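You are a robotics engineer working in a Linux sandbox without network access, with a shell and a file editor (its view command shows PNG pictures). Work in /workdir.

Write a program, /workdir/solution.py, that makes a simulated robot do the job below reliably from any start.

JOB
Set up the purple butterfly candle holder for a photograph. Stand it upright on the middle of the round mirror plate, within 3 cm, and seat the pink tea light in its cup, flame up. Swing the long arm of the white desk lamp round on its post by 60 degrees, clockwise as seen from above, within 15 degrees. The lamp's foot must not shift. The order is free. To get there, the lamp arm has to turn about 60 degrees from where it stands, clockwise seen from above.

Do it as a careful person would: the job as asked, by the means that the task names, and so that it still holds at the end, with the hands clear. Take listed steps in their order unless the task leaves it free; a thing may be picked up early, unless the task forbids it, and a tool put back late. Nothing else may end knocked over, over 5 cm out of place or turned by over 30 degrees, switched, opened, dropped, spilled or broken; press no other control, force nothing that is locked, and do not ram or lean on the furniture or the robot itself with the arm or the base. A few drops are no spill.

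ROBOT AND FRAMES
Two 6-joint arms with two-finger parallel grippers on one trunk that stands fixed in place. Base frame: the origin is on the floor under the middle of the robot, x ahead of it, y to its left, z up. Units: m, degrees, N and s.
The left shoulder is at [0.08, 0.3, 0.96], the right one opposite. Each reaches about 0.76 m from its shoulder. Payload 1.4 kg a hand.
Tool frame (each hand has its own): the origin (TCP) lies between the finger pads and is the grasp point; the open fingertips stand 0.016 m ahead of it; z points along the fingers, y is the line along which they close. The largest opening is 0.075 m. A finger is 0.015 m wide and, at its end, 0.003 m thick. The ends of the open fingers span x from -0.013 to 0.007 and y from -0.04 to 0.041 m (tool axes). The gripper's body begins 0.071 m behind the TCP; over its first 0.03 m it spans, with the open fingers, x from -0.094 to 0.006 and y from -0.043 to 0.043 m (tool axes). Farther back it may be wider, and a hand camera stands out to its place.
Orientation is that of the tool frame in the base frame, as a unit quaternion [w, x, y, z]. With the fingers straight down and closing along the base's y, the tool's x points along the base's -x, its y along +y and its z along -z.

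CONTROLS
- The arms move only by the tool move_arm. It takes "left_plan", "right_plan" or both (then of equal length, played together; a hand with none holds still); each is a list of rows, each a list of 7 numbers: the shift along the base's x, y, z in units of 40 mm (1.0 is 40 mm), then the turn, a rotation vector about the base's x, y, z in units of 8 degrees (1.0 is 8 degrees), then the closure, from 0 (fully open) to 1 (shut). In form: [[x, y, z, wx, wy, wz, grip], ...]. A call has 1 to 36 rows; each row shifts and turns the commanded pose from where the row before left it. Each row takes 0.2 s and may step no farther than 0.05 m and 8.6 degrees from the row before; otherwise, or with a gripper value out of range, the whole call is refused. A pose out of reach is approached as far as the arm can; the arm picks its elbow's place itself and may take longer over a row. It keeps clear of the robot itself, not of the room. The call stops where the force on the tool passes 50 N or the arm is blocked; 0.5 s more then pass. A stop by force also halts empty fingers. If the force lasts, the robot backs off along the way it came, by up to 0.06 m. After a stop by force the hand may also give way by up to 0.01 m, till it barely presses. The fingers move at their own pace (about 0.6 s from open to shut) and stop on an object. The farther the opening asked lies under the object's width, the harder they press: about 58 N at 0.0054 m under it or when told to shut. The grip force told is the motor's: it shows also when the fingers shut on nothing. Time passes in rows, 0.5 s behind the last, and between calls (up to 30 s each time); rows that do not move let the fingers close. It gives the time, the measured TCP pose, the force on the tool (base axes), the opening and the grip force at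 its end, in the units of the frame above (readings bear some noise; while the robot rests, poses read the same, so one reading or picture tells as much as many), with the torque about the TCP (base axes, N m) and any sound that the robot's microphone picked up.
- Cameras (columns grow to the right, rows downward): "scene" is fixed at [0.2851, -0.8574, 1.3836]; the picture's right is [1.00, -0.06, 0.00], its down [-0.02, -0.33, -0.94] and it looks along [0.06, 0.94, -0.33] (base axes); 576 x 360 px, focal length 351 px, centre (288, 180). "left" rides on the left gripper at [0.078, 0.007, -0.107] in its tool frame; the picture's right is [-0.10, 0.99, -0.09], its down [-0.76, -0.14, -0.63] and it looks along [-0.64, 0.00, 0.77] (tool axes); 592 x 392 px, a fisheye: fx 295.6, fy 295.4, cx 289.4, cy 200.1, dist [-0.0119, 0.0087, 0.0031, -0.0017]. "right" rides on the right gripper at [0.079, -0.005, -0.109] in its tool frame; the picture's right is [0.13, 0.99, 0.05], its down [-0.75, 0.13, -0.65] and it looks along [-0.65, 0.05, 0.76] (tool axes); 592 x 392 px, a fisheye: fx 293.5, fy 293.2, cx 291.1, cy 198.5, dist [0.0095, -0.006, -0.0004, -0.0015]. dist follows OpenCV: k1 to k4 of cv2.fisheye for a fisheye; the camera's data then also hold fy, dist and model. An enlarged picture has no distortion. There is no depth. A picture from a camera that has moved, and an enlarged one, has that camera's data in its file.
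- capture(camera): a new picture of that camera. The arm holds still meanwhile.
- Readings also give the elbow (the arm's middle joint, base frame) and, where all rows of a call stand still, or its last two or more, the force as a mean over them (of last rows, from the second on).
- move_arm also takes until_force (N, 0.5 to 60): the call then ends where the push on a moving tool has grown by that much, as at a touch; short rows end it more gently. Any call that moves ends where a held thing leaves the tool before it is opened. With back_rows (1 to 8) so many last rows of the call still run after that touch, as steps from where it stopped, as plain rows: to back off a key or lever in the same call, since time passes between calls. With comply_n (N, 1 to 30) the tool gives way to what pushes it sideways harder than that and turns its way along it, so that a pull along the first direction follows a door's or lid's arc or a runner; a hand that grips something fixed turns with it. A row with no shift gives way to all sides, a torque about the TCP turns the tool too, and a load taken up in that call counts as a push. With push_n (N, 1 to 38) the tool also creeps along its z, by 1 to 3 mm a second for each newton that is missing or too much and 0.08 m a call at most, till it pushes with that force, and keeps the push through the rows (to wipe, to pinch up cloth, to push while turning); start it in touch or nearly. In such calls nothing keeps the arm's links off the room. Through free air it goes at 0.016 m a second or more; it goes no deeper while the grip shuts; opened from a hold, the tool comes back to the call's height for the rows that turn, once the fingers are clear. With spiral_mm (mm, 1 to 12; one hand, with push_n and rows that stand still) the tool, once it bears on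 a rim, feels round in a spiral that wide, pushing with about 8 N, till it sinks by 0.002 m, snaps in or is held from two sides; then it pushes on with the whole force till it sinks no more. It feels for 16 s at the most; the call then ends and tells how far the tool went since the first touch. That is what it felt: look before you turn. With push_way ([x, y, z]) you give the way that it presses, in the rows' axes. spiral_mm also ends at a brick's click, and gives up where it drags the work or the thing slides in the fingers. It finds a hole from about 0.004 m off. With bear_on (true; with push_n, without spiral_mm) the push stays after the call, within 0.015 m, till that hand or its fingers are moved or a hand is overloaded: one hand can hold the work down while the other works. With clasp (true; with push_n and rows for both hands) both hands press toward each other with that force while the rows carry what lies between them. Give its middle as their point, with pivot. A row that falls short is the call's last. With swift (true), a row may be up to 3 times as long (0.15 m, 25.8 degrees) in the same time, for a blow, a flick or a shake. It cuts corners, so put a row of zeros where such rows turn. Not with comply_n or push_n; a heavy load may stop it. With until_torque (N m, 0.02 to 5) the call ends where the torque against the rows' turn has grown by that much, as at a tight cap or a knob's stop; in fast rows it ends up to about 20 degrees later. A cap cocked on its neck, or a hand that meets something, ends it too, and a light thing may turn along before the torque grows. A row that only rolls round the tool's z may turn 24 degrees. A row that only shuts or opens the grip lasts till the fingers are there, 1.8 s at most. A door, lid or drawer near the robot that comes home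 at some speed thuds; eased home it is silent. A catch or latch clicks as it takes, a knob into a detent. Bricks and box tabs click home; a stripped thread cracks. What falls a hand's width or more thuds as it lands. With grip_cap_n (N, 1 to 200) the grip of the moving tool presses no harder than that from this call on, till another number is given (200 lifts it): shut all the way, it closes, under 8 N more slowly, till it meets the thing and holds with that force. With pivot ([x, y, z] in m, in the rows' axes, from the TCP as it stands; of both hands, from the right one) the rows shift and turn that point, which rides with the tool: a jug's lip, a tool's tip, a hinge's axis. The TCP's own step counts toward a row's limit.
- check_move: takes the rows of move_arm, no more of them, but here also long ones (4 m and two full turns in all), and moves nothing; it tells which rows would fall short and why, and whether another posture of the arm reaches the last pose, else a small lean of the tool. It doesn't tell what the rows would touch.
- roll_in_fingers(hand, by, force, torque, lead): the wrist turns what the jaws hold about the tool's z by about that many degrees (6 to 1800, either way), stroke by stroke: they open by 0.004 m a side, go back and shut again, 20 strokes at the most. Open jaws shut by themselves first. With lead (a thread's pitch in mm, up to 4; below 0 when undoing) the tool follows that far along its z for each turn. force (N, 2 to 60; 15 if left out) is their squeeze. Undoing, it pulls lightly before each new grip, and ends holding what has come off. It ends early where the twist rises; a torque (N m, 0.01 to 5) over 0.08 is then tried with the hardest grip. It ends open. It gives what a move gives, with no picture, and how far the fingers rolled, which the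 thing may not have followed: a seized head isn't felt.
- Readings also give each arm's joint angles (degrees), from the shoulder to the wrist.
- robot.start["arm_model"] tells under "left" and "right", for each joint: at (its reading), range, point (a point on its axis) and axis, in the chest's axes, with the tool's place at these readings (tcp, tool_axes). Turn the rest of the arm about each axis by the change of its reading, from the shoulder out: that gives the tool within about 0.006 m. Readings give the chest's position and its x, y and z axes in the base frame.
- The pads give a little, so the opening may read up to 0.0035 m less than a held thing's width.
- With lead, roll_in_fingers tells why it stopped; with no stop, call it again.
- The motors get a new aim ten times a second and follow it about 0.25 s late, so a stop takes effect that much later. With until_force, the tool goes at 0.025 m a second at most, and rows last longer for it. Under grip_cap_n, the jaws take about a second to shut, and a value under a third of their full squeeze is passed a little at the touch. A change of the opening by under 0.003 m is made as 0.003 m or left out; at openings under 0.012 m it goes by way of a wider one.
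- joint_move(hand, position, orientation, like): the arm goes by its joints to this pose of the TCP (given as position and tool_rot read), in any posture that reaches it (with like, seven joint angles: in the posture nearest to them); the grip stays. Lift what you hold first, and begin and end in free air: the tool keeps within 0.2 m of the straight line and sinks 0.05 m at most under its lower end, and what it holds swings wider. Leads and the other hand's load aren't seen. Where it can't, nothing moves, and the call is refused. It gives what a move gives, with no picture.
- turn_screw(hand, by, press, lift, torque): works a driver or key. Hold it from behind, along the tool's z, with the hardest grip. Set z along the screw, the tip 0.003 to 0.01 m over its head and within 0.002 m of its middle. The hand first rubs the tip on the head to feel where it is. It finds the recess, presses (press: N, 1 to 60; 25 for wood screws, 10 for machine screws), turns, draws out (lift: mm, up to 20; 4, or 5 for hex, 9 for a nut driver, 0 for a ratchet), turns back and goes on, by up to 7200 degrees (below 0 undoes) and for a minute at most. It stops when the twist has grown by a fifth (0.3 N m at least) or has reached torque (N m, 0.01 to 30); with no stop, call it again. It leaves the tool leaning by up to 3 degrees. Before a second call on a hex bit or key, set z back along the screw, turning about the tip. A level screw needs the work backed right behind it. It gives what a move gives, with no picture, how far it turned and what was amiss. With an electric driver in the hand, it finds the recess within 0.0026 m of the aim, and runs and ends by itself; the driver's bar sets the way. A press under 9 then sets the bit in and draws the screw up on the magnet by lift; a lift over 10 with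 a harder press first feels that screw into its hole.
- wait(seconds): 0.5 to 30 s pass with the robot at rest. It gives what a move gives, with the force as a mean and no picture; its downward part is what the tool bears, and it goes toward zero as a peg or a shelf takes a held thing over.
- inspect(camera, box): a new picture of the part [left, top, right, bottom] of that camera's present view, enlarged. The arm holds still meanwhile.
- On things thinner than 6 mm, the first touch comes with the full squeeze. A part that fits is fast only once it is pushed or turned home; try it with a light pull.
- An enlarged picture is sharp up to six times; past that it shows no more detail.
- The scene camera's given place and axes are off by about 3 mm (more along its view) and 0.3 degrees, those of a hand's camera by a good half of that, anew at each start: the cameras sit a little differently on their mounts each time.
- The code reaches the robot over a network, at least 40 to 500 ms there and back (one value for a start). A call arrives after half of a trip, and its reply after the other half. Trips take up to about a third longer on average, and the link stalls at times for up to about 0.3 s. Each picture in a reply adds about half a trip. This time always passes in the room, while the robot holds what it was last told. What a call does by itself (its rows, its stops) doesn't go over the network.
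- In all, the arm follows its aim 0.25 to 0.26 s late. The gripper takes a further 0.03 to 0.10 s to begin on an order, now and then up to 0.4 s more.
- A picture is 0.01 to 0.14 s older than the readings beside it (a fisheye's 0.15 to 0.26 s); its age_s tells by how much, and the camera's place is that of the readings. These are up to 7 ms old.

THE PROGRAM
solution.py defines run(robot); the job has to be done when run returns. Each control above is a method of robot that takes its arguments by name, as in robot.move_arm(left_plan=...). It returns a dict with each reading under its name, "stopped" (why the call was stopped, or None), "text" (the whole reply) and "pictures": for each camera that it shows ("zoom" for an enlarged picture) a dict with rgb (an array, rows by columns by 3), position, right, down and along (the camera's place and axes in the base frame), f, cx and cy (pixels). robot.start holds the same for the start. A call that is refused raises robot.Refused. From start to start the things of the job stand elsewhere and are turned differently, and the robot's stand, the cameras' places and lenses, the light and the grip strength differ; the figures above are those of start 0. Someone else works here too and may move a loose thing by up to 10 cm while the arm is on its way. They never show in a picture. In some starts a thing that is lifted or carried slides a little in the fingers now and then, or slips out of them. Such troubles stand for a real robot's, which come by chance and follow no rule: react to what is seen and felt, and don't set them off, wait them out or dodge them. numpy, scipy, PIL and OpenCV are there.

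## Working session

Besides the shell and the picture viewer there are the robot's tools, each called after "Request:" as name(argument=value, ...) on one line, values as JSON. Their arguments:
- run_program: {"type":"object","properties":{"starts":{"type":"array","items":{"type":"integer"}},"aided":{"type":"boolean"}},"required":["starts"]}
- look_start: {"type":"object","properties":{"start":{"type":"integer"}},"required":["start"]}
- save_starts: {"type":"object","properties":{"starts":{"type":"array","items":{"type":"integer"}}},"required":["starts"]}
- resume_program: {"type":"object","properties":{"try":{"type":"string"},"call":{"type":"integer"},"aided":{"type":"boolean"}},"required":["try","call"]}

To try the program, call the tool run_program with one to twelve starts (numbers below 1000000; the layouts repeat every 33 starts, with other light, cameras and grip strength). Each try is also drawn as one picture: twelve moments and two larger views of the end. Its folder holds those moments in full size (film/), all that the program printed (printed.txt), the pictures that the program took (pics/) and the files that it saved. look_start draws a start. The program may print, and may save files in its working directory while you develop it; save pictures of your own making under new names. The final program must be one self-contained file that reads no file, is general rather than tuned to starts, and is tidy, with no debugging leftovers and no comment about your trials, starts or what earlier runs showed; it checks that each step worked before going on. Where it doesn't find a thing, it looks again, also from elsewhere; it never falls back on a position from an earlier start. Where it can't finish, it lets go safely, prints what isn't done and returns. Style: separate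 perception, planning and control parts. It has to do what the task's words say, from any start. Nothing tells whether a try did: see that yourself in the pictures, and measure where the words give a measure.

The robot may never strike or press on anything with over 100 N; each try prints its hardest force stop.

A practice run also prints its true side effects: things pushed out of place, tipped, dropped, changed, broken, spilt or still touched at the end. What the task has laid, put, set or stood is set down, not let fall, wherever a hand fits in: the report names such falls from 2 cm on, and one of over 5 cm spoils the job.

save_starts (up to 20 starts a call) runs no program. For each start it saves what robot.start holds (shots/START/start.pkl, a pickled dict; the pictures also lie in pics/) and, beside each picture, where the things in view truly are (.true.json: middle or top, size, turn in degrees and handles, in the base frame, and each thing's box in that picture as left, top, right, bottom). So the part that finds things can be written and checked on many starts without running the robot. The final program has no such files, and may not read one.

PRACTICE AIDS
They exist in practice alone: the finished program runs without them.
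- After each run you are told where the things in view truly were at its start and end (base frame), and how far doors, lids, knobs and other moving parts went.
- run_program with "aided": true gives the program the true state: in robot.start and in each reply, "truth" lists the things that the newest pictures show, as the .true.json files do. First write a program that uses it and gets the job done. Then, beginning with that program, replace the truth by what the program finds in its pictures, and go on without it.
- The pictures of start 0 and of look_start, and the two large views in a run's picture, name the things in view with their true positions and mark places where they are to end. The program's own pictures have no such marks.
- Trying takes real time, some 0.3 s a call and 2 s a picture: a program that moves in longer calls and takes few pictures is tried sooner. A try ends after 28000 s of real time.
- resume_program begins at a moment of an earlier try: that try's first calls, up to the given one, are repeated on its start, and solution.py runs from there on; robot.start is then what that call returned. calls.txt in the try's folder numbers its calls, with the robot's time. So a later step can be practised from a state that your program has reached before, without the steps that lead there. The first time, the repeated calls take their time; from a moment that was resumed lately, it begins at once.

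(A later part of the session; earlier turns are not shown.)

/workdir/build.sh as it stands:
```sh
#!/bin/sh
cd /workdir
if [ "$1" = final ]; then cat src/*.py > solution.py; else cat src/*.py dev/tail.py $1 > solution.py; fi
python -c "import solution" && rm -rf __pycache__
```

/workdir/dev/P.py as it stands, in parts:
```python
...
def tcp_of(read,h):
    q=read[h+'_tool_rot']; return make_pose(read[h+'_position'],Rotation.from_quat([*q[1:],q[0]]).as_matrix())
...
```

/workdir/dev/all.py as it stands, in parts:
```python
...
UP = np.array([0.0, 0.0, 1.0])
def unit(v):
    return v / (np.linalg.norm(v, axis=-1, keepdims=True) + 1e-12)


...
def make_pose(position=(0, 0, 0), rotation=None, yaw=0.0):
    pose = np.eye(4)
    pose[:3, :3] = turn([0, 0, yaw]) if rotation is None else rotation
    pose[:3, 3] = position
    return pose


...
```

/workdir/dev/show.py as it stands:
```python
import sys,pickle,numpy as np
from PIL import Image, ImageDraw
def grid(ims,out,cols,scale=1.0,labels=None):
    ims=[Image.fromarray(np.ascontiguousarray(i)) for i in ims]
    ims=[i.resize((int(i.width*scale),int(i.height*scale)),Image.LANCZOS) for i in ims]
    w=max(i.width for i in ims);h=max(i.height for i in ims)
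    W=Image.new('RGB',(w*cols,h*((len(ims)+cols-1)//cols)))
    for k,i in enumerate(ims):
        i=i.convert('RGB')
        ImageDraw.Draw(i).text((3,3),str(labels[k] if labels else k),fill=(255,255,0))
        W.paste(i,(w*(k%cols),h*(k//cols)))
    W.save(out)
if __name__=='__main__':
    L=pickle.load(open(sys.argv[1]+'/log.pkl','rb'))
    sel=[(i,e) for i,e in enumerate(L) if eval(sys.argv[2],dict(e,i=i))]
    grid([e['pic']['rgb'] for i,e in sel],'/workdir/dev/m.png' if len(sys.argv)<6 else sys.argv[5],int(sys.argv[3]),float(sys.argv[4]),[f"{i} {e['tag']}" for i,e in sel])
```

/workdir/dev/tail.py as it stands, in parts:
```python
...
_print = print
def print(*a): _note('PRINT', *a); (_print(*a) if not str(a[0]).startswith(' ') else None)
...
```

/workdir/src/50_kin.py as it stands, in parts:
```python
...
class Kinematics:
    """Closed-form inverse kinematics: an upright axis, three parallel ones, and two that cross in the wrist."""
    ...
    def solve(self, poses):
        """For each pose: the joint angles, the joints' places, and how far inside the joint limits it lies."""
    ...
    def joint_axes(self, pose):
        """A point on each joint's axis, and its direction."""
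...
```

```bash
cd /workdir && cat > dev/t16.py <<'EOF'
from P import *
for run in ('010_start5','010_start8'):
    rec,kd=pickle.load(open(f'/workdir/runs/{run}/rec.pkl','rb'))
    K=Kinematics.__new__(Kinematics); K.__dict__=kd
    last=None
    for i,r in enumerate(rec[:56] if run=='010_start5' else rec[56:]):
        qa=K.solve([r['aim']])[0][0]; qr=K.solve([r['read']])[0][0]
        p=r['read'][:3,3]; out=unit((p-K.base)*[1,1,0]); side=np.cross(UP,out)
        if last is not None:
            d=(p-last)*1000
            print('%-6s d r,t,z %5.1f %5.1f %5.1f'%(r['tag'],d@out,d@side,d[2]),'lag',' '.join('%5.2f'%x for x in qa-qr))
        last=p
    print()
EOF
cd dev && python t16.py
```

```text
go     d r,t,z  76.1 -202.7 -12.8 lag  1.39  2.49 -3.47  2.05 -0.80  1.40
up     d r,t,z  -0.8   0.4   0.9 lag  1.49  3.48 -10.62  8.11 -0.75  1.40
down   d r,t,z   1.0  -0.5  -0.7 lag  1.35  3.29 -9.70  7.59 -0.85  1.35
down   d r,t,z   0.5  -0.3  -1.9 lag  1.32  3.22 -9.29  7.41 -0.81  1.32
down   d r,t,z   0.3   0.2  -2.5 lag  1.35  3.03 -8.87  7.17 -0.81  1.35
down   d r,t,z  -0.1   0.0  -3.7 lag  1.35  2.98 -8.93  7.29 -0.81  1.35
down   d r,t,z  -0.4   0.1  -3.3 lag  1.39  2.89 -8.89  7.24 -0.76  1.40
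down   d r,t,z   0.1  -0.0  -3.8 lag  1.36  2.86 -8.99  7.46 -0.82  1.36
down   d r,t,z   0.3  -0.1  -2.0 lag  1.34  2.70 -8.50  7.14 -0.81  1.34
down   d r,t,z  -0.4  -0.0  -3.2 lag  1.34  2.70 -8.55  7.18 -0.81  1.34
down   d r,t,z   0.2   0.0  -2.1 lag  1.34  2.58 -8.14  6.90 -0.81  1.35
down   d r,t,z   0.4   0.1  -2.8 lag  1.36  2.55 -8.02  6.96 -0.78  1.36
down   d r,t,z  -0.7  -0.1  -3.4 lag  1.38  2.54 -8.12  6.97 -0.72  1.39
down   d r,t,z   1.3  -0.2  -1.4 lag  1.27  2.49 -7.57  6.78 -0.88  1.25
up3    d r,t,z  -2.3  -0.1  24.5 lag  1.46  1.61 -9.33  7.30 -0.47  1.43
down3  d r,t,z   1.8  -0.2  -0.6 lag  1.36  2.00 -9.16  7.66 -0.56  1.31
down3  d r,t,z  -2.1   0.4   0.2 lag  1.47  2.44 -9.11  7.17 -0.54  1.44
down3  d r,t,z   0.3  -0.6  -0.5 lag  1.35  2.84 -9.02  7.23 -0.55  1.44
down3  d r,t,z  -0.4   0.3  -3.1 lag  1.41  2.75 -8.95  7.11 -0.57  1.41
down3  d r,t,z   1.1  -0.1  -1.5 lag  1.33  3.17 -9.07  7.54 -0.69  1.31
down3  d r,t,z  -0.1   0.2  -4.2 lag  1.37  2.89 -8.99  7.50 -0.65  1.39
down3  d r,t,z  -0.2   0.2  -2.8 lag  1.44  2.62 -8.62  7.13 -0.60  1.38
down3  d r,t,z   0.0  -0.5  -3.1 lag  1.39  2.73 -8.79  7.35 -0.53  1.35
down3  d r,t,z  -0.1   0.1  -3.1 lag  1.35  2.45 -8.44  7.04 -0.64  1.34
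down3  d r,t,z  -0.4  -0.4  -4.0 lag  1.25  2.40 -8.61  7.19 -0.71  1.37
down3  d r,t,z   0.4   0.2  -0.4 lag  1.26  2.77 -8.46  7.15 -0.72  1.39
down3  d r,t,z  -0.2   0.1  -3.9 lag  1.29  2.56 -8.41  7.11 -0.73  1.33
side0  d r,t,z  -0.4   0.3  -1.2 lag  1.20  2.37 -8.46  7.09 -0.71  1.30
side0  d r,t,z  -0.0   0.5   0.0 lag  1.12  2.36 -8.45  7.08 -0.72  1.27
side0  d r,t,z   0.9   0.7  -0.2 lag  1.04  2.39 -8.47  7.32 -0.74  1.23
side0  d r,t,z  -0.1   1.5   0.1 lag  1.15  2.31 -8.35  7.17 -0.70  1.28
side0  d r,t,z  -0.0   0.7   0.1 lag  1.10  2.30 -8.32  7.14 -0.71  1.28
side0  d r,t,z  -0.1   0.1   0.0 lag  0.94  2.31 -8.33  7.14 -0.72  1.30
side0  d r,t,z   0.0   0.0   0.0 lag  1.11  2.31 -8.34  7.15 -0.72  1.30
side0  d r,t,z   0.0  -0.4   0.0 lag  1.22  2.33 -8.36  7.16 -0.71  1.24
side0  d r,t,z  -0.0  -0.6  -0.2 lag  1.28  2.34 -8.43  7.22 -0.70  1.25
side0  d r,t,z  -0.0  -0.8   0.2 lag  1.31  2.22 -8.22  7.00 -0.73  1.23
side0  d r,t,z   0.0  -0.4   0.0 lag  1.42  2.23 -8.24  7.01 -0.72  1.18
side0  d r,t,z   0.0  -0.2   0.0 lag  1.55  2.24 -8.25  7.02 -0.71  1.14
side0  d r,t,z   0.0  -1.5  -0.5 lag  1.45  2.08 -8.15  6.94 -0.74  1.22
side0  d r,t,z   0.0  -0.5   0.0 lag  1.54  2.10 -8.19  6.96 -0.73  1.15
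side4  d r,t,z   0.3   0.2   0.0 lag  1.59  2.13 -8.28  7.09 -0.34  1.19
side4  d r,t,z  -0.2   0.4  -0.2 lag  1.49  2.03 -8.20  6.98 -0.34  1.19
side4  d r,t,z  -0.1   0.6  -0.2 lag  1.45  1.95 -8.17  6.93 -0.25  1.26
side4  d r,t,z   0.3   1.4  -1.1 lag  1.51  1.84 -8.24  7.13 -0.23  1.40
side4  d r,t,z   0.0   0.0   0.0 lag  1.56  1.88 -8.37  7.21  0.22  1.35
side4  d r,t,z   0.5   1.2  -0.5 lag  1.39  2.00 -8.54  7.51 -0.25  1.11
side4  d r,t,z  -0.1  -0.1   0.0 lag  1.40  1.95 -8.44  7.42 -0.55  1.13
side4  d r,t,z  -1.2  -0.8   0.8 lag  1.52  1.93 -8.34  7.01 -0.41  1.18
side4  d r,t,z   0.1  -0.6   0.0 lag  1.43  1.96 -8.30  7.02 -0.75  1.19
side4  d r,t,z   0.3  -0.2  -0.1 lag  1.44  1.99 -8.30  7.11 -1.00  1.20
side4  d r,t,z   0.8  -1.8   0.6 lag  1.36  2.02 -8.17  7.15 -0.89  1.15
side4  d r,t,z  -0.4  -0.8   0.1 lag  1.34  2.04 -8.17  7.06 -1.02  1.14
side4  d r,t,z   0.4  -1.1   0.2 lag  1.39  2.04 -8.12  7.11 -0.87  1.22
side4  d r,t,z   0.1  -0.7   0.2 lag  1.36  2.21 -8.26  7.27 -1.02  1.20

up     d r,t,z  -3.1   0.9  23.1 lag  2.06  0.04 -6.15  6.38  0.06  2.04
down   d r,t,z   0.8   1.2  -0.5 lag  2.35  0.03 -5.49  5.95  0.08  2.34
down   d r,t,z   0.1  -0.2  -2.0 lag  2.32 -0.04 -5.18  5.72  0.09  2.30
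down   d r,t,z  -0.2   0.2  -3.1 lag  2.29 -0.06 -5.18  5.73 -0.02  2.26
down   d r,t,z   0.0  -0.1  -2.1 lag  2.26 -0.00 -5.00  5.61 -0.02  2.23
down   d r,t,z   0.3   0.0  -2.2 lag  2.27 -0.10 -4.71  5.42 -0.02  2.24
down   d r,t,z  -0.1  -0.0  -2.8 lag  2.26 -0.03 -4.71  5.45 -0.03  2.22
down   d r,t,z   0.2   0.0  -2.9 lag  2.26 -0.02 -4.65  5.51 -0.05  2.22
down   d r,t,z  -0.3  -0.1  -2.9 lag  2.23 -0.01 -4.65  5.49 -0.04  2.19
down   d r,t,z  -0.0   0.2  -2.6 lag  2.26  0.06 -4.60  5.48 -0.06  2.22
down   d r,t,z   0.3  -0.1  -2.8 lag  2.28  0.16 -4.58  5.61  0.03  2.24
down   d r,t,z  -0.7  -0.2  -2.4 lag  2.24  0.28 -4.59  5.49  0.03  2.21
down   d r,t,z   0.2   0.0  -3.1 lag  2.24  0.30 -4.59  5.60  0.02  2.20
up3    d r,t,z  -0.4   0.6  29.9 lag  2.70  0.35 -6.36  6.33  0.48  2.68
down3  d r,t,z  -0.2   0.5   0.0 lag  2.65  0.93 -6.06  6.14  0.24  2.63
down3  d r,t,z  -0.4   0.5  -2.8 lag  2.64  1.02 -6.06  6.16  0.06  2.74
down3  d r,t,z  -0.0   0.1  -2.6 lag  2.63  0.94 -5.89  6.07  0.01  2.74
down3  d r,t,z   0.3   0.0  -2.4 lag  2.57  0.99 -5.75  6.09 -0.06  2.79
down3  d r,t,z  -0.2   0.1  -4.0 lag  2.62  0.60 -5.69  6.05 -0.07  2.63
down3  d r,t,z  -0.1  -0.0  -2.7 lag  2.56  0.61 -5.60  6.03 -0.13  2.69
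down3  d r,t,z   0.0  -0.1  -2.5 lag  2.50  0.58 -5.44  5.95 -0.18  2.64
down3  d r,t,z  -0.2   0.2  -3.2 lag  2.46  0.46 -5.38  5.92 -0.32  2.49
down3  d r,t,z  -0.5  -0.2  -2.9 lag  2.41  0.29 -5.25  5.75 -0.34  2.44
down3  d r,t,z   0.7   0.1  -2.9 lag  2.36  0.17 -5.05  5.79 -0.41  2.51
down3  d r,t,z  -0.1  -0.1  -3.7 lag  2.39 -0.13 -4.97  5.78 -0.33  2.56
down3  d r,t,z   0.8   0.3  -1.4 lag  2.43  0.49 -4.96  6.02 -0.37  2.59
side0  d r,t,z  -0.1   0.5  -0.3 lag  2.30  0.38 -4.95  6.01 -0.37  2.51
side0  d r,t,z  -0.1   0.7  -0.9 lag  2.17  0.02 -4.89  5.95 -0.45  2.43
side0  d r,t,z   0.2   0.7   0.1 lag  2.05 -0.03 -4.81  5.91 -0.48  2.48
side0  d r,t,z  -0.3   1.5  -0.1 lag  2.24  0.02 -4.90  5.95 -0.42  2.49
side0  d r,t,z  -0.1   0.4   0.1 lag  2.03  0.02 -4.88  5.92 -0.44  2.57
side0  d r,t,z   0.4   1.5  -0.1 lag  2.14 -0.08 -4.78  5.92 -0.47  2.50
side0  d r,t,z   0.0  -0.3   0.0 lag  2.34 -0.08 -4.78  5.93 -0.47  2.53
side0  d r,t,z  -0.1  -0.8   0.0 lag  2.44 -0.04 -4.83  5.94 -0.44  2.46
side0  d r,t,z  -0.1  -0.3   0.0 lag  2.66 -0.00 -4.86  5.95 -0.42  2.40
side0  d r,t,z  -0.0  -1.3   0.0 lag  2.60  0.02 -4.88  5.96 -0.39  2.41
side0  d r,t,z   0.3  -0.5  -0.1 lag  2.74 -0.03 -4.85  5.98 -0.38  2.49
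side0  d r,t,z  -0.4  -1.7  -0.2 lag  2.58 -0.05 -4.92  5.96 -0.41  2.28
side0  d r,t,z  -0.1  -0.5  -0.1 lag  2.68 -0.12 -4.91  5.90 -0.39  2.45
side0  d r,t,z   0.0  -1.3  -0.1 lag  2.65 -0.10 -4.95  5.93 -0.35  2.37
side4  d r,t,z   0.0   0.4   0.0 lag  2.76 -0.13 -4.94  5.93 -0.01  2.37
side4  d r,t,z  -0.1   0.6   0.2 lag  2.64 -0.16 -4.88  5.85 -0.00  2.44
side4  d r,t,z   0.1   0.9  -0.3 lag  2.63 -0.24 -4.88  5.88  0.00  2.40
side4  d r,t,z   0.0   1.2   0.1 lag  2.80 -0.18 -4.91  5.92  0.18  2.56
side4  d r,t,z   0.1   0.7  -0.2 lag  2.57 -0.18 -4.94  5.99 -0.02  2.49
side4  d r,t,z  -0.1   0.5   0.1 lag  2.69 -0.17 -4.94  5.97  0.31  2.51
side4  d r,t,z  -0.0  -0.4   0.0 lag  2.58 -0.15 -4.94  5.97 -0.03  2.51
side4  d r,t,z   0.1   0.0   0.0 lag  2.62 -0.27 -4.85  5.88 -0.35  2.43
side4  d r,t,z   0.1  -0.5   0.0 lag  2.71 -0.23 -4.86  5.91 -0.38  2.55
side4  d r,t,z  -0.1  -0.5   0.1 lag  2.58 -0.19 -4.87  5.89 -0.71  2.54
side4  d r,t,z  -0.0  -1.1  -0.1 lag  2.40 -0.16 -4.91  5.92 -0.91  2.48
side4  d r,t,z   0.2  -1.4   0.2 lag  2.51 -0.11 -4.89  5.93 -0.68  2.31
side4  d r,t,z   0.1  -1.1   0.1 lag  2.49 -0.16 -4.82  5.86 -0.67  2.33
side4  d r,t,z   0.2  -0.7  -0.2 lag  2.44 -0.07 -4.89  6.00 -0.89  2.16
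```

```bash
cd /workdir && sed -n 80,95p runs/009_start5/calls.txt | cut -c1-330; cat > dev/x_ins.py <<'EOF'

def run(robot):
    def show(r, tag):
        T = {t['name']: t for t in r['truth']}; l = T['pink battery tea light']; c = T.get('plain holder cup', {})
        _print(tag, np.round(np.array(r['left_position']) * 1000, 1), r['left_contact_force'], l['centre'], l['tilt'], l['foot_top_z'][0], c.get('top'))
    def rel(shift, n=2):
        r = robot.move_arm(left_plan=[[*(np.array(shift) / 40 / n).tolist(), 0, 0, 0, 1.0]] * n + [[0] * 6 + [1.0]]); show(r, shift); return r
    r = robot.capture(camera='left'); _print([t for t in r['truth'] if t['name'] == 'plain holder cup'])
    rel([0, 0, 0])
    for _ in range(10): rel([0, 0, -2.5])
EOF
./build.sh dev/x_ins.py
```

```text
80 133.9 s move_arm
81 134.0 s inspect
82 134.3 s inspect
83 135.4 s move_arm
84 136.5 s move_arm
85 137.6 s move_arm
86 139.1 s move_arm
87 140.2 s move_arm
88 141.2 s move_arm
89 142.3 s move_arm
90 143.3 s move_arm
91 144.3 s move_arm
92 145.4 s move_arm
93 146.8 s move_arm
94 149.7 s move_arm
95 149.9 s inspect
```

Request:
resume_program(try="009_start5", call=84, aided=true)

```text
start 5: the program ran to its end; ended at 150 s after 12 calls; force stops 0; side effects: tealight is still touched; picture: runs/011_start5/film.png
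truly, at the start (base frame, m): plain butterfly candle holder middle [0.356, -0.222, 0.819], turned -75.0 degrees; mirror candle plate top [0.318, 0.044, 0.768], turned 43.0 degrees; pink battery tea light middle [0.389, 0.337, 0.784], turned 83.0 degrees; plain holder cup top [0.363, -0.22, 0.769], turned -67.0 degrees; lamp arm middle [0.729, -0.083, 1.177], turned to 50.0 degrees (shut -60.0, open 60.0); hot glue stick middle [0.468, 0.374, 0.769], turned 77.0 degrees; hot glue stick middle [0.535, 0.321, 0.77], turned 140.0 degrees; hot glue stick middle [0.548, 0.165, 0.878], turned 21.0 degrees; glue gun switch middle [0.567, 0.172, 0.898], slid to 0.0 (shut 0.0, open 0.007); cordless glue gun middle [0.603, 0.186, 0.831], turned 21.0 degrees; glue gun trigger middle [0.585, 0.179, 0.843], slid to -0.0 (shut 0.0, open 0.008); silicone glue mat middle [0.586, 0.219, 0.766], turned -77.0 degrees; mirror candle plate middle [0.318, 0.044, 0.767], turned 43.0 degrees; hot glue stick middle [0.497, -0.024, 0.771], turned -102.0 degrees; hot glue stick middle [0.485, -0.02, 0.771], turned -102.0 degrees; hot glue stick middle [0.474, -0.015, 0.771], turned -102.0 degrees
truly, at the end (base frame, m): plain butterfly candle holder middle [0.32, 0.042, 0.822], turned -85.0 degrees; mirror candle plate top [0.318, 0.044, 0.768], turned 43.0 degrees; pink battery tea light middle [0.33, 0.041, 0.804], turned 40.0 degrees; plain holder cup top [0.328, 0.043, 0.772], turned -77.0 degrees; lamp arm middle [0.715, 0.155, 1.177], turned to -11.2 degrees (shut -60.0, open 60.0); mirror candle plate middle [0.318, 0.044, 0.767], turned 43.0 degrees; hot glue stick middle [0.474, -0.015, 0.771], turned -102.0 degrees; hot glue stick middle [0.485, -0.02, 0.771], turned -102.0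 degrees; glue stick tray middle [0.487, -0.018, 0.775], turned -102.0 degrees; hot glue stick middle [0.497, -0.024, 0.771], turned -102.0 degrees; hot glue stick middle [0.548, 0.165, 0.878], turned 21.0 degrees; cordless glue gun middle [0.603, 0.186, 0.831], turned 21.0 degrees; glue gun switch middle [0.567, 0.172, 0.898], slid to 0.0 (shut 0.0, open 0.007); glue gun charger middle [0.624, -0.034, 0.776], turned -99.0 degrees; silicone glue mat middle [0.586, 0.219, 0.766], turned -77.0 degrees; hot glue stick middle [0.535, 0.321, 0.77], turned 140.0 degrees
truly, parts that move: lamp arm turns from -60 (shut) to 60 (open) degrees: 50 at the start, -11.9 to 50 on the way, -11.2 at the end; glue gun switch slides from 0 (shut) to 7 (open) mm: 0 at the start, 0 to 0 on the way, 0 at the end; glue gun trigger slides from 0 (shut) to 8 (open) mm: -0 at the start, -0 to -0 on the way, -0 at the end; spray paint button slides from 0 (shut) to 2 (open) mm: -0 at the start, -0 to -0 on the way, -0 at the end
[{'name': 'plain holder cup', 'top': [0.329, 0.045, 0.772], 'size': [0.04, 0.04], 'yaw': -77.0}]
[0, 0, 0] [324.2  44.  817.3] [4.1, -2.0, -0.4] [0.328, 0.045, 0.812] 1 0.792 [0.329, 0.045, 0.772]
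[0, 0, -2.5] [324.6  44.1 815.8] [3.4, -2.8, -1.3] [0.328, 0.045, 0.81] 1 0.791 [0.329, 0.045, 0.772]
[0, 0, -2.5] [324.9  44.1 814.3] [3.9, -2.6, -0.7] [0.329, 0.044, 0.808] 2 0.789 [0.329, 0.045, 0.772]
[0, 0, -2.5] [325.8  42.9 813.5] [1.6, -1.8, 0.0] [0.33, 0.044, 0.808] 2 0.788 [0.329, 0.045, 0.772]
[0, 0, -2.5] [325.6  43.5 812.2] [1.6, -1.1, 0.1] [0.329, 0.044, 0.806] 2 0.787 [0.329, 0.045, 0.772]
[0, 0, -2.5] [326.6  42.7 811.4] [0.2, -0.7, 0.3] [0.331, 0.043, 0.806] 2 0.786 [0.329, 0.045, 0.772]
[0, 0, -2.5] [327.   42.2 811.1] [0.1, -0.5, 1.3] [0.331, 0.043, 0.806] 2 0.786 [0.329, 0.045, 0.772]
[0, 0, -2.5] [327.1  41.9 809.4] [-0.1, -0.5, 1.9] [0.331, 0.042, 0.804] 3 0.785 [0.329, 0.045, 0.772]
[0, 0, -2.5] [327.4  41.9 809.2] [-0.1, 0.0, 2.8] [0.331, 0.042, 0.804] 3 0.784 [0.329, 0.045, 0.772]
[0, 0, -2.5] [327.5  41.5 809. ] [-0.8, 0.4, 3.4] [0.331, 0.042, 0.804] 3 0.784 [0.329, 0.045, 0.772]
[0, 0, -2.5] [326.6  40.  808.7] [0.8, 0.1, 5.3] [0.33, 0.041, 0.804] 3 0.784 [0.328, 0.043, 0.772]
```

```bash
cd /workdir && cat > dev/x_ins.py <<'EOF'

def run(robot):
    base = np.array([0.08, 0.3, 0]); last = {}
    def show(r, tag):
        p = np.array(r['left_position']) * 1000; q = np.array(r['left_joint angles'])[[0, 1, 3, 4, 5]]
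        out = unit((p / 1000 - base) * [1, 1, 0]); A = np.array([out, np.cross(UP, out), UP]); last['A'] = A
        if 'p' in last: _print('%-16s' % tag, 'd', np.round(A @ (p - last['p']), 1), 'F', np.round(A @ r['left_contact_force'], 1), 'dq', np.round(q - last['q'], 1))
        last['p'] = p; last['q'] = q
    def rel(shift, n=2):
        s = np.array(shift) @ last.get('A', np.eye(3))
        r = robot.move_arm(left_plan=[[*(s / 40 / n).tolist(), 0, 0, 0, 1.0]] * n + [[0] * 6 + [1.0]]); show(r, str(shift)); return r
    rel([0, 0, 0]); rel([0, 0, 25], 4); rel([40, 45, 0], 5); rel([-10, 0, 0]); rel([0, 0, 8]); rel([0, 0, 0])
    for _ in range(12): rel([0, 0, -2.5])
    for _ in range(2): rel([0, 0, 30], 4); rel([0, 0, -20], 4); rel([0, 0, -10], 3); rel([0, 0, 0])
    rel([0, 0, 30], 4); rel([0, 0, -20], 4)
    for s in (1,) * 5 + (-1,) * 6: rel([1.5 * s, 0, 0])
EOF
./build.sh dev/x_ins.py
```

```text
(no output)
```

Request:
resume_program(try="009_start5", call=84)

```text
start 5: the program ran to its end; ended at 189 s after 39 calls; force stops 0; side effects: tealight is still touched; picture: runs/012_start5/film.png
truly, at the start (base frame, m): plain butterfly candle holder middle [0.356, -0.222, 0.819], turned -75.0 degrees; mirror candle plate top [0.318, 0.044, 0.768], turned 43.0 degrees; pink battery tea light middle [0.389, 0.337, 0.784], turned 83.0 degrees; plain holder cup top [0.363, -0.22, 0.769], turned -67.0 degrees; lamp arm middle [0.729, -0.083, 1.177], turned to 50.0 degrees (shut -60.0, open 60.0); hot glue stick middle [0.468, 0.374, 0.769], turned 77.0 degrees; hot glue stick middle [0.535, 0.321, 0.77], turned 140.0 degrees; hot glue stick middle [0.548, 0.165, 0.878], turned 21.0 degrees; glue gun switch middle [0.567, 0.172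, 0.898], slid to 0.0 (shut 0.0, open 0.007); cordless glue gun middle [0.603, 0.186, 0.831], turned 21.0 degrees; glue gun trigger middle [0.585, 0.179, 0.843], slid to -0.0 (shut 0.0, open 0.008); silicone glue mat middle [0.586, 0.219, 0.766], turned -77.0 degrees; mirror candle plate middle [0.318, 0.044, 0.767], turned 43.0 degrees; hot glue stick middle [0.497, -0.024, 0.771], turned -102.0 degrees; hot glue stick middle [0.485, -0.02, 0.771], turned -102.0 degrees; hot glue stick middle [0.474, -0.015, 0.771], turned -102.0 degrees
truly, at the end (base frame, m): plain butterfly candle holder middle [0.321, 0.044, 0.822], turned -85.0 degrees; mirror candle plate top [0.318, 0.044, 0.768], turned 43.0 degrees; pink battery tea light middle [0.377, 0.051, 0.824], turned 39.0 degrees; plain holder cup top [0.329, 0.045, 0.772], turned -77.0 degrees; lamp arm middle [0.715, 0.155, 1.177], turned to -11.2 degrees (shut -60.0, open 60.0); mirror candle plate middle [0.318, 0.044, 0.767], turned 43.0 degrees; hot glue stick middle [0.474, -0.015, 0.771], turned -102.0 degrees; hot glue stick middle [0.485, -0.02, 0.771], turned -102.0 degrees; glue stick tray middle [0.487, -0.018, 0.775], turned -102.0 degrees; hot glue stick middle [0.497, -0.024, 0.771], turned -102.0 degrees; hot glue stick middle [0.548, 0.165, 0.878], turned 21.0 degrees; glue gun switch middle [0.567, 0.172, 0.898], slid to 0.0 (shut 0.0, open 0.007); cordless glue gun middle [0.603, 0.186, 0.831], turned 21.0 degrees; glue gun charger middle [0.624, -0.034, 0.776], turned -99.0 degrees; silicone glue mat middle [0.586, 0.219, 0.766], turned -77.0 degrees; hot glue stick middle [0.535, 0.321, 0.77], turned 140.0 degrees
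truly, parts that move: lamp arm turns from -60 (shut) to 60 (open) degrees: 50 at the start, -11.2 to 50 on the way, -11.2 at the end; glue gun switch slides from 0 (shut) to 7 (open) mm: 0 at the start, 0 to 0 on the way, 0 at the end; glue gun trigger slides from 0 (shut) to 8 (open) mm: -0 at the start, -0 to -0 on the way, -0 at the end
1  0.   0.1 -0.4  0. ]
[0, 0, -2.5]     d [ 1.1  0.  -0.4] F [3.6 0.  0.7] dq [ 0.1  0.   0.  -0.3  0. ]
[0, 0, -2.5]     d [-0.7 -0.2 -2.6] F [ 4.8  0.7 -0.7] dq [ 0.   0.   0.6 -0.6  0. ]
[0, 0, -2.5]     d [ 0.1  0.1 -2.2] F [ 4.2  0.6 -0.1] dq [-0.1  0.   0.4 -0.5  0. ]
[0, 0, -2.5]     d [ 0.6  0.1 -0.5] F [1.8 0.5 0.8] dq [ 0.1  0.   0.1 -0.3  0. ]
[0, 0, -2.5]     d [ 0.4  0.2 -1.6] F [ 1.6 -0.1  1. ] dq [ 0.   0.   0.3 -0.5  0. ]
[0, 0, -2.5]     d [ 0.5  0.  -1. ] F [ 1.4 -0.3  0.5] dq [ 0.   0.   0.2 -0.3  0. ]
[0, 0, -2.5]     d [-0.  -0.1 -1.8] F [ 1.1 -0.   0.8] dq [ 0.   0.1  0.4 -0.5  0. ]
[0, 0, -2.5]     d [ 0.7  0.1 -2. ] F [-0.4 -0.3  1.2] dq [ 0.   0.   0.2 -0.5  0. ]
[0, 0, -2.5]     d [ 0.2  0.1 -1. ] F [-0.   0.5  2.1] dq [ 0.   0.1  0.1 -0.2  0. ]
[0, 0, 30]       d [-6.  -0.6 14.6] F [ 0.6 -1.  -1.8] dq [-0.1 -0.2 -2.5  4.7  0. ]
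[0, 0, -20]      d [ 4.5  0.6 -9. ] F [ 1.8 -0.2  2.6] dq [ 0.1  0.1  1.6 -3.1  0. ]
[0, 0, -10]      d [ 1.   0.2 -7.2] F [-7.  -1.2  0.9] dq [-0.1  0.2  1.1 -1.8  0. ]
[0, 0, 0]        d [0.1 0.1 0.1] F [-1.1 -0.8  0.6] dq [0. 0. 0. 0. 0.]
[0, 0, 30]       d [-5.3 -0.7 17.1] F [-1.2  0.3 -2.3] dq [ 0.  -0.4 -2.8  5.   0. ]
[0, 0, -20]      d [ 3.9  0.5 -9.7] F [ 2.3 -0.2  1.2] dq [ 0.   0.1  1.8 -3.2  0. ]
[0, 0, -10]      d [ 2.4  0.1 -6.3] F [-0.3 -0.4  2.1] dq [ 0.   0.2  0.8 -1.8  0. ]
[0, 0, 0]        d [0.  0.  0.1] F [ 0.2 -0.4  2.2] dq [0. 0. 0. 0. 0.]
[0, 0, 30]       d [-6.3 -0.8 15.6] F [ 0.1 -0.2 -2. ] dq [ 0.  -0.2 -2.5  4.9  0. ]
[0, 0, -20]      d [ 4.3  0.8 -9.2] F [3.7 0.5 0.5] dq [ 0.   0.   1.6 -3.1  0. ]
[1.5, 0, 0]      d [-0.2 -0.3 -0.2] F [-6.3 -1.4  0.3] dq [0. 0. 0. 0. 0.]
[1.5, 0, 0]      d [3.1 0.2 0.3] F [-5.6 -0.7  0. ] dq [ 0.1  0.4 -0.9  0.3  0. ]
[1.5, 0, 0]      d [ 0.9  0.3 -0.2] F [-5.6 -1.   0.9] dq [-0.1  0.4 -0.6  0.2  0. ]
[1.5, 0, 0]      d [ 1.5 -0.2  0.1] F [-6.  -1.7  0.2] dq [ 0.1  0.4 -0.8  0.4  0. ]
[1.5, 0, 0]      d [1.5 0.4 0.6] F [-4.6 -1.4  0. ] dq [ 0.   0.4 -0.8  0.4  0. ]
[-1.5, 0, 0]     d [0. 0. 0.] F [-1.6 -0.   0. ] dq [0. 0. 0. 0. 0.]
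[-1.5, 0, 0]     d [-2.8 -0.3 -2.9] F [2.4 1.2 0.7] dq [ 0.  -0.1  0.9 -0.3  0. ]
[-1.5, 0, 0]     d [-2.4 -0.2 -2. ] F [ 4.8 -0.1 -0.2] dq [-0.1  0.   0.6 -0.3  0. ]
[-1.5, 0, 0]     d [-1.5 -0.1 -1.9] F [6.2 1.7 0.1] dq [ 0.   0.   0.6 -0.2  0. ]
[-1.5, 0, 0]     d [-2.2 -0.4 -1.3] F [ 5.6  1.2 -1. ] dq [ 0.  -0.2  0.8 -0.4  0. ]
[-1.5, 0, 0]     d [-1.7  0.  -0.1] F [ 4.8  1.2 -1. ] dq [ 0.  -0.4  0.7 -0.3  0. ]
```

```bash
cd /workdir && head -12 runs/012_start5/printed.txt; cat > dev/t16.py <<'EOF'
from P import *
rec,kd=pickle.load(open(f'/workdir/runs/010_start5/rec.pkl','rb'))
K=Kinematics.__new__(Kinematics); K.__dict__=kd
print(K.lengths,K.base,K.wrist)
L=pickle.load(open('/workdir/runs/009_start5/log.pkl','rb'))
for i in (17,19,20,21,24,26,27):
    r=L[i]['read']; s=K.solve([tcp_of(r,'left')]); print(i,s[0][0].round(1),r['left_joint angles'],r['left_elbow'],s[1][0][1:3].ravel())
for r in rec[:5]: print(r['tag'],r['read'][:3,3],r['aim'][:3,3],r['q'])
EOF
cd dev && python t16.py
```

```text
[0, 0, 25]       d [-2.5  0.  21.2] F [ 0.4  0.3 -1.9] dq [ 0.  -1.9 -1.6  4.   0. ]
[40, 45, 0]      d [48.1 37.6 10.3] F [-5.8 -1.8  0.5] dq [ -4.3  10.7 -22.1  10.4   0.2]
[-10, 0, 0]      d [-11.7  -0.5  -9.8] F [ 6.2  0.1 -1.1] dq [-0.2 -0.8  4.2 -1.7  0. ]
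[0, 0, 8]        d [-1.6  0.1  7.4] F [-0.4 -0.2 -2.7] dq [ 0.  -0.7 -0.2  1.   0. ]
[0, 0, 0]        d [0. 0. 0.] F [-0.8  0.3 -2. ] dq [0. 0. 0. 0. 0.]
[0, 0, -2.5]     d [ 0.5  0.2 -0.3] F [ 2.4 -0.6 -1.1] dq [ 0.   0.   0.  -0.1  0. ]
[0, 0, -2.5]     d [ 1.4  0.  -1. ] F [ 3.7 -0.3 -0.4] dq [ 0.   0.   0.  -0.4  0. ]
[0, 0, -2.5]     d [ 1.1  0.4 -0.5] F [3.9 0.7 0.1] dq [-0.1  0.   0.1 -0.4  0. ]
[0, 0, -2.5]     d [ 1.1  0.  -0.4] F [3.6 0.  0.7] dq [ 0.1  0.   0.  -0.3  0. ]
[0, 0, -2.5]     d [-0.7 -0.2 -2.6] F [ 4.8  0.7 -0.7] dq [ 0.   0.   0.6 -0.6  0. ]
[0, 0, -2.5]     d [ 0.1  0.1 -2.2] F [ 4.2  0.6 -0.1] dq [-0.1  0.   0.4 -0.5  0. ]
[0, 0, -2.5]     d [ 0.6  0.1 -0.5] F [1.8 0.5 0.8] dq [ 0.1  0.   0.1 -0.3  0. ]
[0.02  0.264 0.252 0.074] [0.06 0.3  0.96] [-0.044  0.    -0.166]
17 [-11.1  18.6  98.5  63.8  88.1  34.3] [-11.1, 18.6, 0.0, 98.4, 63.8, 88.0, 34.2] [0.162, 0.32, 1.21] [0.162 0.32  1.21  0.403 0.368 1.152]
19 [-14.2  39.9  93.7  56.4  82.9  30.7] [-14.2, 40.0, 0.0, 93.5, 56.6, 82.8, 30.7] [0.2439, 0.3462, 1.1621] [0.244 0.346 1.163 0.456 0.4   1.037]
20 [-14.2  39.6  93.   58.7  82.3  31. ] [-14.1, 39.6, 0.0, 93.0, 58.7, 82.3, 31.0] [0.243, 0.3458, 1.1631] [0.243 0.346 1.163 0.457 0.4   1.042]
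21 [32.8 47.9 74.6 65.6 81.2 35.1] [32.8, 48.0, 0.0, 74.5, 65.6, 81.2, 35.1] [0.2422, 0.183, 1.137] [0.241 0.183 1.137 0.442 0.053 1.056]
24 [35.8 44.5 82.9 61.7 80.9 38. ] [35.8, 44.5, 0.0, 82.9, 61.7, 80.9, 38.0] [0.2261, 0.1802, 1.1481] [0.226 0.18  1.148 0.414 0.045 1.047]
26 [40.2 27.5 82.9 71.5 88.  42.4] [40.3, 27.5, 0.0, 82.9, 71.5, 88.0, 42.4] [0.1681, 0.2081, 1.194] [0.168 0.208 1.194 0.36  0.046 1.165]
27 [ 30.   -3.  101.8  79.   89.7  31.1] [30.0, -2.9, 0.0, 101.7, 79.0, 89.6, 31.1] [0.0659, 0.297, 1.2241] [0.066 0.297 1.224 0.283 0.171 1.245]
go [0.395 0.3   0.979] [0.397 0.301 0.986] [0.1, 25.1, 0.0, 74.0, 81.8, 90.4, -0.2]
go [0.334 0.093 0.967] [0.332 0.081 0.966] [30.9, 32.1, 0.0, 68.8, 87.2, 84.9, 30.5]
up [0.333 0.094 0.967] [0.332 0.081 0.991] [30.9, 32.0, 0.0, 68.7, 87.5, 84.9, 30.6]
down [0.334 0.093 0.967] [0.332 0.081 0.988] [31.0, 32.0, 0.0, 68.7, 87.2, 84.9, 30.6]
down [0.334 0.092 0.965] [0.332 0.081 0.985] [31.0, 32.0, 0.0, 69.2, 86.7, 84.9, 30.6]
```

```bash
cd /workdir && cat > dev/x_ins.py <<'EOF'

def run(robot):
    import pickle as pk
    K = Kinematics.__new__(Kinematics); K.__dict__ = KD
    last = {}
    def show(r, tag):
        p = np.array(r['left_position']) * 1000; q = np.array(r['left_joint angles'])[[0, 1, 3, 4, 5]]
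        out = unit((p / 1000 - K.base) * [1, 1, 0]); A = np.array([out, np.cross(UP, out), UP]); last['A'] = A
        w, x, y, z = r['left_tool_rot']; last['pose'] = make_pose(p / 1000, Rotation.from_quat([x, y, z, w]).as_matrix())
        if 'p' in last: _print('%-14s' % tag, 'd', np.round(A @ (p - last['p']), 1), 'dq', np.round(q - last['q'], 1))
        last['p'] = p; last['q'] = q
    def rel(shift, n=2, fine=False):
        s = np.array(shift) @ last.get('A', np.eye(3)); rot = np.zeros(3)
        if fine:
            piv, ax = K.joint_axes(last['pose']); J = np.cross(ax, last['pose'][:3, 3] - piv)[[0, 2, 3]].T
            rot = np.degrees(np.linalg.solve(J, s / 1000) @ ax[[0, 2, 3]])
        r = robot.move_arm(left_plan=[[*(s / 40 / n).tolist(), *(rot / 8 / n).tolist(), 1.0]] * n + [[0] * 6 + [1.0]]); show(r, str(shift) + 'f' * fine); return r
    rel([0, 0, 0]); rel([0, 0, 25], 4); rel([40, 45, 0], 5); rel([-10, 0, 0]); rel([0, 0, 8]); rel([0, 0, 0])
    for _ in range(6): rel([0, 0, -2.5], fine=True)
    for _ in range(2): rel([0, 0, 15], 3, True); rel([0, 0, -15], 3, True)
    for s in (1,) * 3 + (-1,) * 4: rel([1.5 * s, 0, 0], fine=True)
    rel([0, 0, 15], 3, True); rel([25, 0, 0], 4)
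    for _ in range(3): rel([0, 0, -5], fine=True)
    for s in (1,) * 3 + (-1,) * 3: rel([0, 1.5 * s, 0], fine=True)
EOF
python - <<'EOF' >> dev/x_ins.py
import pickle,numpy as np
kd=pickle.load(open('/workdir/runs/010_start5/rec.pkl','rb'))[1]
print('KD = {k: np.array(v) for k, v in %r.items()}'%{k:np.asarray(v).tolist() for k,v in kd.items()})
EOF
./build.sh dev/x_ins.py
```

```text
(no output)
```

Request:
resume_program(try="009_start5", call=84)

```text
start 5: the program ran to its end; ended at 182 s after 34 calls; force stops 0; side effects: tealight is still touched; picture: runs/013_start5/film.png
truly, at the start (base frame, m): plain butterfly candle holder middle [0.356, -0.222, 0.819], turned -75.0 degrees; mirror candle plate top [0.318, 0.044, 0.768], turned 43.0 degrees; pink battery tea light middle [0.389, 0.337, 0.784], turned 83.0 degrees; plain holder cup top [0.363, -0.22, 0.769], turned -67.0 degrees; lamp arm middle [0.729, -0.083, 1.177], turned to 50.0 degrees (shut -60.0, open 60.0); hot glue stick middle [0.468, 0.374, 0.769], turned 77.0 degrees; hot glue stick middle [0.535, 0.321, 0.77], turned 140.0 degrees; hot glue stick middle [0.548, 0.165, 0.878], turned 21.0 degrees; glue gun switch middle [0.567, 0.172, 0.898], slid to 0.0 (shut 0.0, open 0.007); cordless glue gun middle [0.603, 0.186, 0.831], turned 21.0 degrees; glue gun trigger middle [0.585, 0.179, 0.843], slid to -0.0 (shut 0.0, open 0.008); silicone glue mat middle [0.586, 0.219, 0.766], turned -77.0 degrees; mirror candle plate middle [0.318, 0.044, 0.767], turned 43.0 degrees; hot glue stick middle [0.497, -0.024, 0.771], turned -102.0 degrees; hot glue stick middle [0.485, -0.02, 0.771], turned -102.0 degrees; hot glue stick middle [0.474, -0.015, 0.771], turned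 -102.0 degrees
truly, at the end (base frame, m): plain butterfly candle holder middle [0.321, 0.044, 0.822], turned -85.0 degrees; mirror candle plate top [0.318, 0.044, 0.768], turned 43.0 degrees; pink battery tea light middle [0.4, 0.039, 0.837], turned 39.0 degrees; plain holder cup top [0.329, 0.045, 0.772], turned -77.0 degrees; lamp arm middle [0.715, 0.155, 1.177], turned to -11.2 degrees (shut -60.0, open 60.0); mirror candle plate middle [0.318, 0.044, 0.767], turned 43.0 degrees; hot glue stick middle [0.474, -0.015, 0.771], turned -102.0 degrees; hot glue stick middle [0.485, -0.02, 0.771], turned -102.0 degrees; glue stick tray middle [0.487, -0.018, 0.775], turned -102.0 degrees; hot glue stick middle [0.497, -0.024, 0.771], turned -102.0 degrees; hot glue stick middle [0.548, 0.165, 0.878], turned 21.0 degrees; glue gun switch middle [0.567, 0.172, 0.898], slid to 0.0 (shut 0.0, open 0.007); cordless glue gun middle [0.603, 0.186, 0.831], turned 21.0 degrees; glue gun charger middle [0.624, -0.034, 0.776], turned -99.0 degrees; silicone glue mat middle [0.586, 0.219, 0.766], turned -77.0 degrees; hot glue stick middle [0.535, 0.321, 0.77], turned 140.0 degrees
truly, parts that move: lamp arm turns from -60 (shut) to 60 (open) degrees: 50 at the start, -11.2 to 50 on the way, -11.2 at the end; glue gun switch slides from 0 (shut) to 7 (open) mm: 0 at the start, 0 to 0 on the way, 0 at the end; glue gun trigger slides from 0 (shut) to 8 (open) mm: -0 at the start, -0 to -0 on the way, -0 at the end
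[0, 0, 25]     d [-2.5  0.1 21.2] dq [ 0.  -1.9 -1.6  4.   0. ]
[40, 45, 0]    d [47.4 36.9  9.9] dq [ -4.5  10.2 -21.    9.9   0.2]
[-10, 0, 0]    d [-11.8   0.3 -10.6] dq [-0.2 -0.5  3.9 -1.6  0. ]
[0, 0, 8]      d [-0.6  0.4  8.8] dq [ 0.  -1.  -0.2  0.9  0. ]
[0, 0, 0]      d [0. 0. 0.] dq [0. 0. 0. 0. 0.]
[0, 0, -2.5]f  d [ 0.9  0.  -0.1] dq [-0.1  0.  -0.1  0.   0. ]
[0, 0, -2.5]f  d [ 1.6  0.1 -1.5] dq [ 0.   0.   0.2 -0.7  0. ]
[0, 0, -2.5]f  d [-0.3  0.2 -1.8] dq [ 0.   0.   0.4 -0.5  0. ]
[0, 0, -2.5]f  d [-0.6 -0.2 -3.1] dq [ 0.  -0.2  1.  -1.   0. ]
[0, 0, -2.5]f  d [ 1.4  0.7 -0.6] dq [ 0.   0.   0.1 -0.4  0. ]
[0, 0, -2.5]f  d [-0.9 -0.6 -2.8] dq [ 0.   0.   0.7 -0.6  0. ]
[0, 0, 15]f    d [-2.   0.2 10. ] dq [ 0.  0. -2.  3.  0.]
[0, 0, -15]f   d [ 2.   0.3 -9.5] dq [ 0.  -0.1  1.9 -2.9  0. ]
[0, 0, 15]f    d [-2.  -0.7  9.7] dq [ 0.   0.  -1.9  2.9  0. ]
[0, 0, -15]f   d [ 2.1  0.5 -9.7] dq [ 0.  -0.1  2.1 -3.2  0. ]
[1.5, 0, 0]f   d [-0.1  0.1 -0.1] dq [0. 0. 0. 0. 0.]
[1.5, 0, 0]f   d [ 2.1  0.1 -0.3] dq [ 0.   0.   0.  -0.4  0. ]
[1.5, 0, 0]f   d [ 1.5 -0.1  0.1] dq [ 0.   0.  -0.1 -0.2  0. ]
[-1.5, 0, 0]f  d [-0.2  0.2 -1. ] dq [ 0.   0.   0.2 -0.4  0. ]
[-1.5, 0, 0]f  d [-1.4 -0.   0.3] dq [ 0.   0.   0.   0.4 -0.1]
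[-1.5, 0, 0]f  d [-1.6  0.   0. ] dq [0.  0.  0.1 0.2 0. ]
[-1.5, 0, 0]f  d [-0.8  0.1  0.1] dq [-0.1  0.   0.1  0.2  0. ]
[0, 0, 15]f    d [-3.5 -0.2 12.6] dq [ 0.   0.  -2.5  4.   0.1]
[25, 0, 0]     d [28.2  1.5  8.4] dq [  0.2   6.5 -14.4   6.5   0. ]
[0, 0, -5]f    d [ 0.6  0.1 -3.5] dq [ 0.   0.4  0.  -0.3  0. ]
[0, 0, -5]f    d [ 0.9  0.  -3.9] dq [ 0.   0.2  0.5 -0.9 -0.1]
[0, 0, -5]f    d [-0.1  0.  -4.9] dq [ 0.   0.   1.  -1.2  0. ]
[0, 1.5, 0]f   d [-0.7  0.7 -1.6] dq [-0.1  0.2  0.   0.1  0.1]
[0, 1.5, 0]f   d [ 0.   0.8 -0.5] dq [-0.1  0.2  0.   0.   0. ]
[0, 1.5, 0]f   d [-0.   0.5 -0.1] dq [ 0.   0.  -0.1  0.   0. ]
[0, -1.5, 0]f  d [-0.2 -0.4  0. ] dq [0.  0.  0.  0.1 0. ]
[0, -1.5, 0]f  d [-0.1 -0.6 -0.3] dq [ 0.1  0.   0.1 -0.1  0. ]
[0, -1.5, 0]f  d [ 0.3 -0.8  0.1] dq [0.1 0.  0.  0.  0. ]
```

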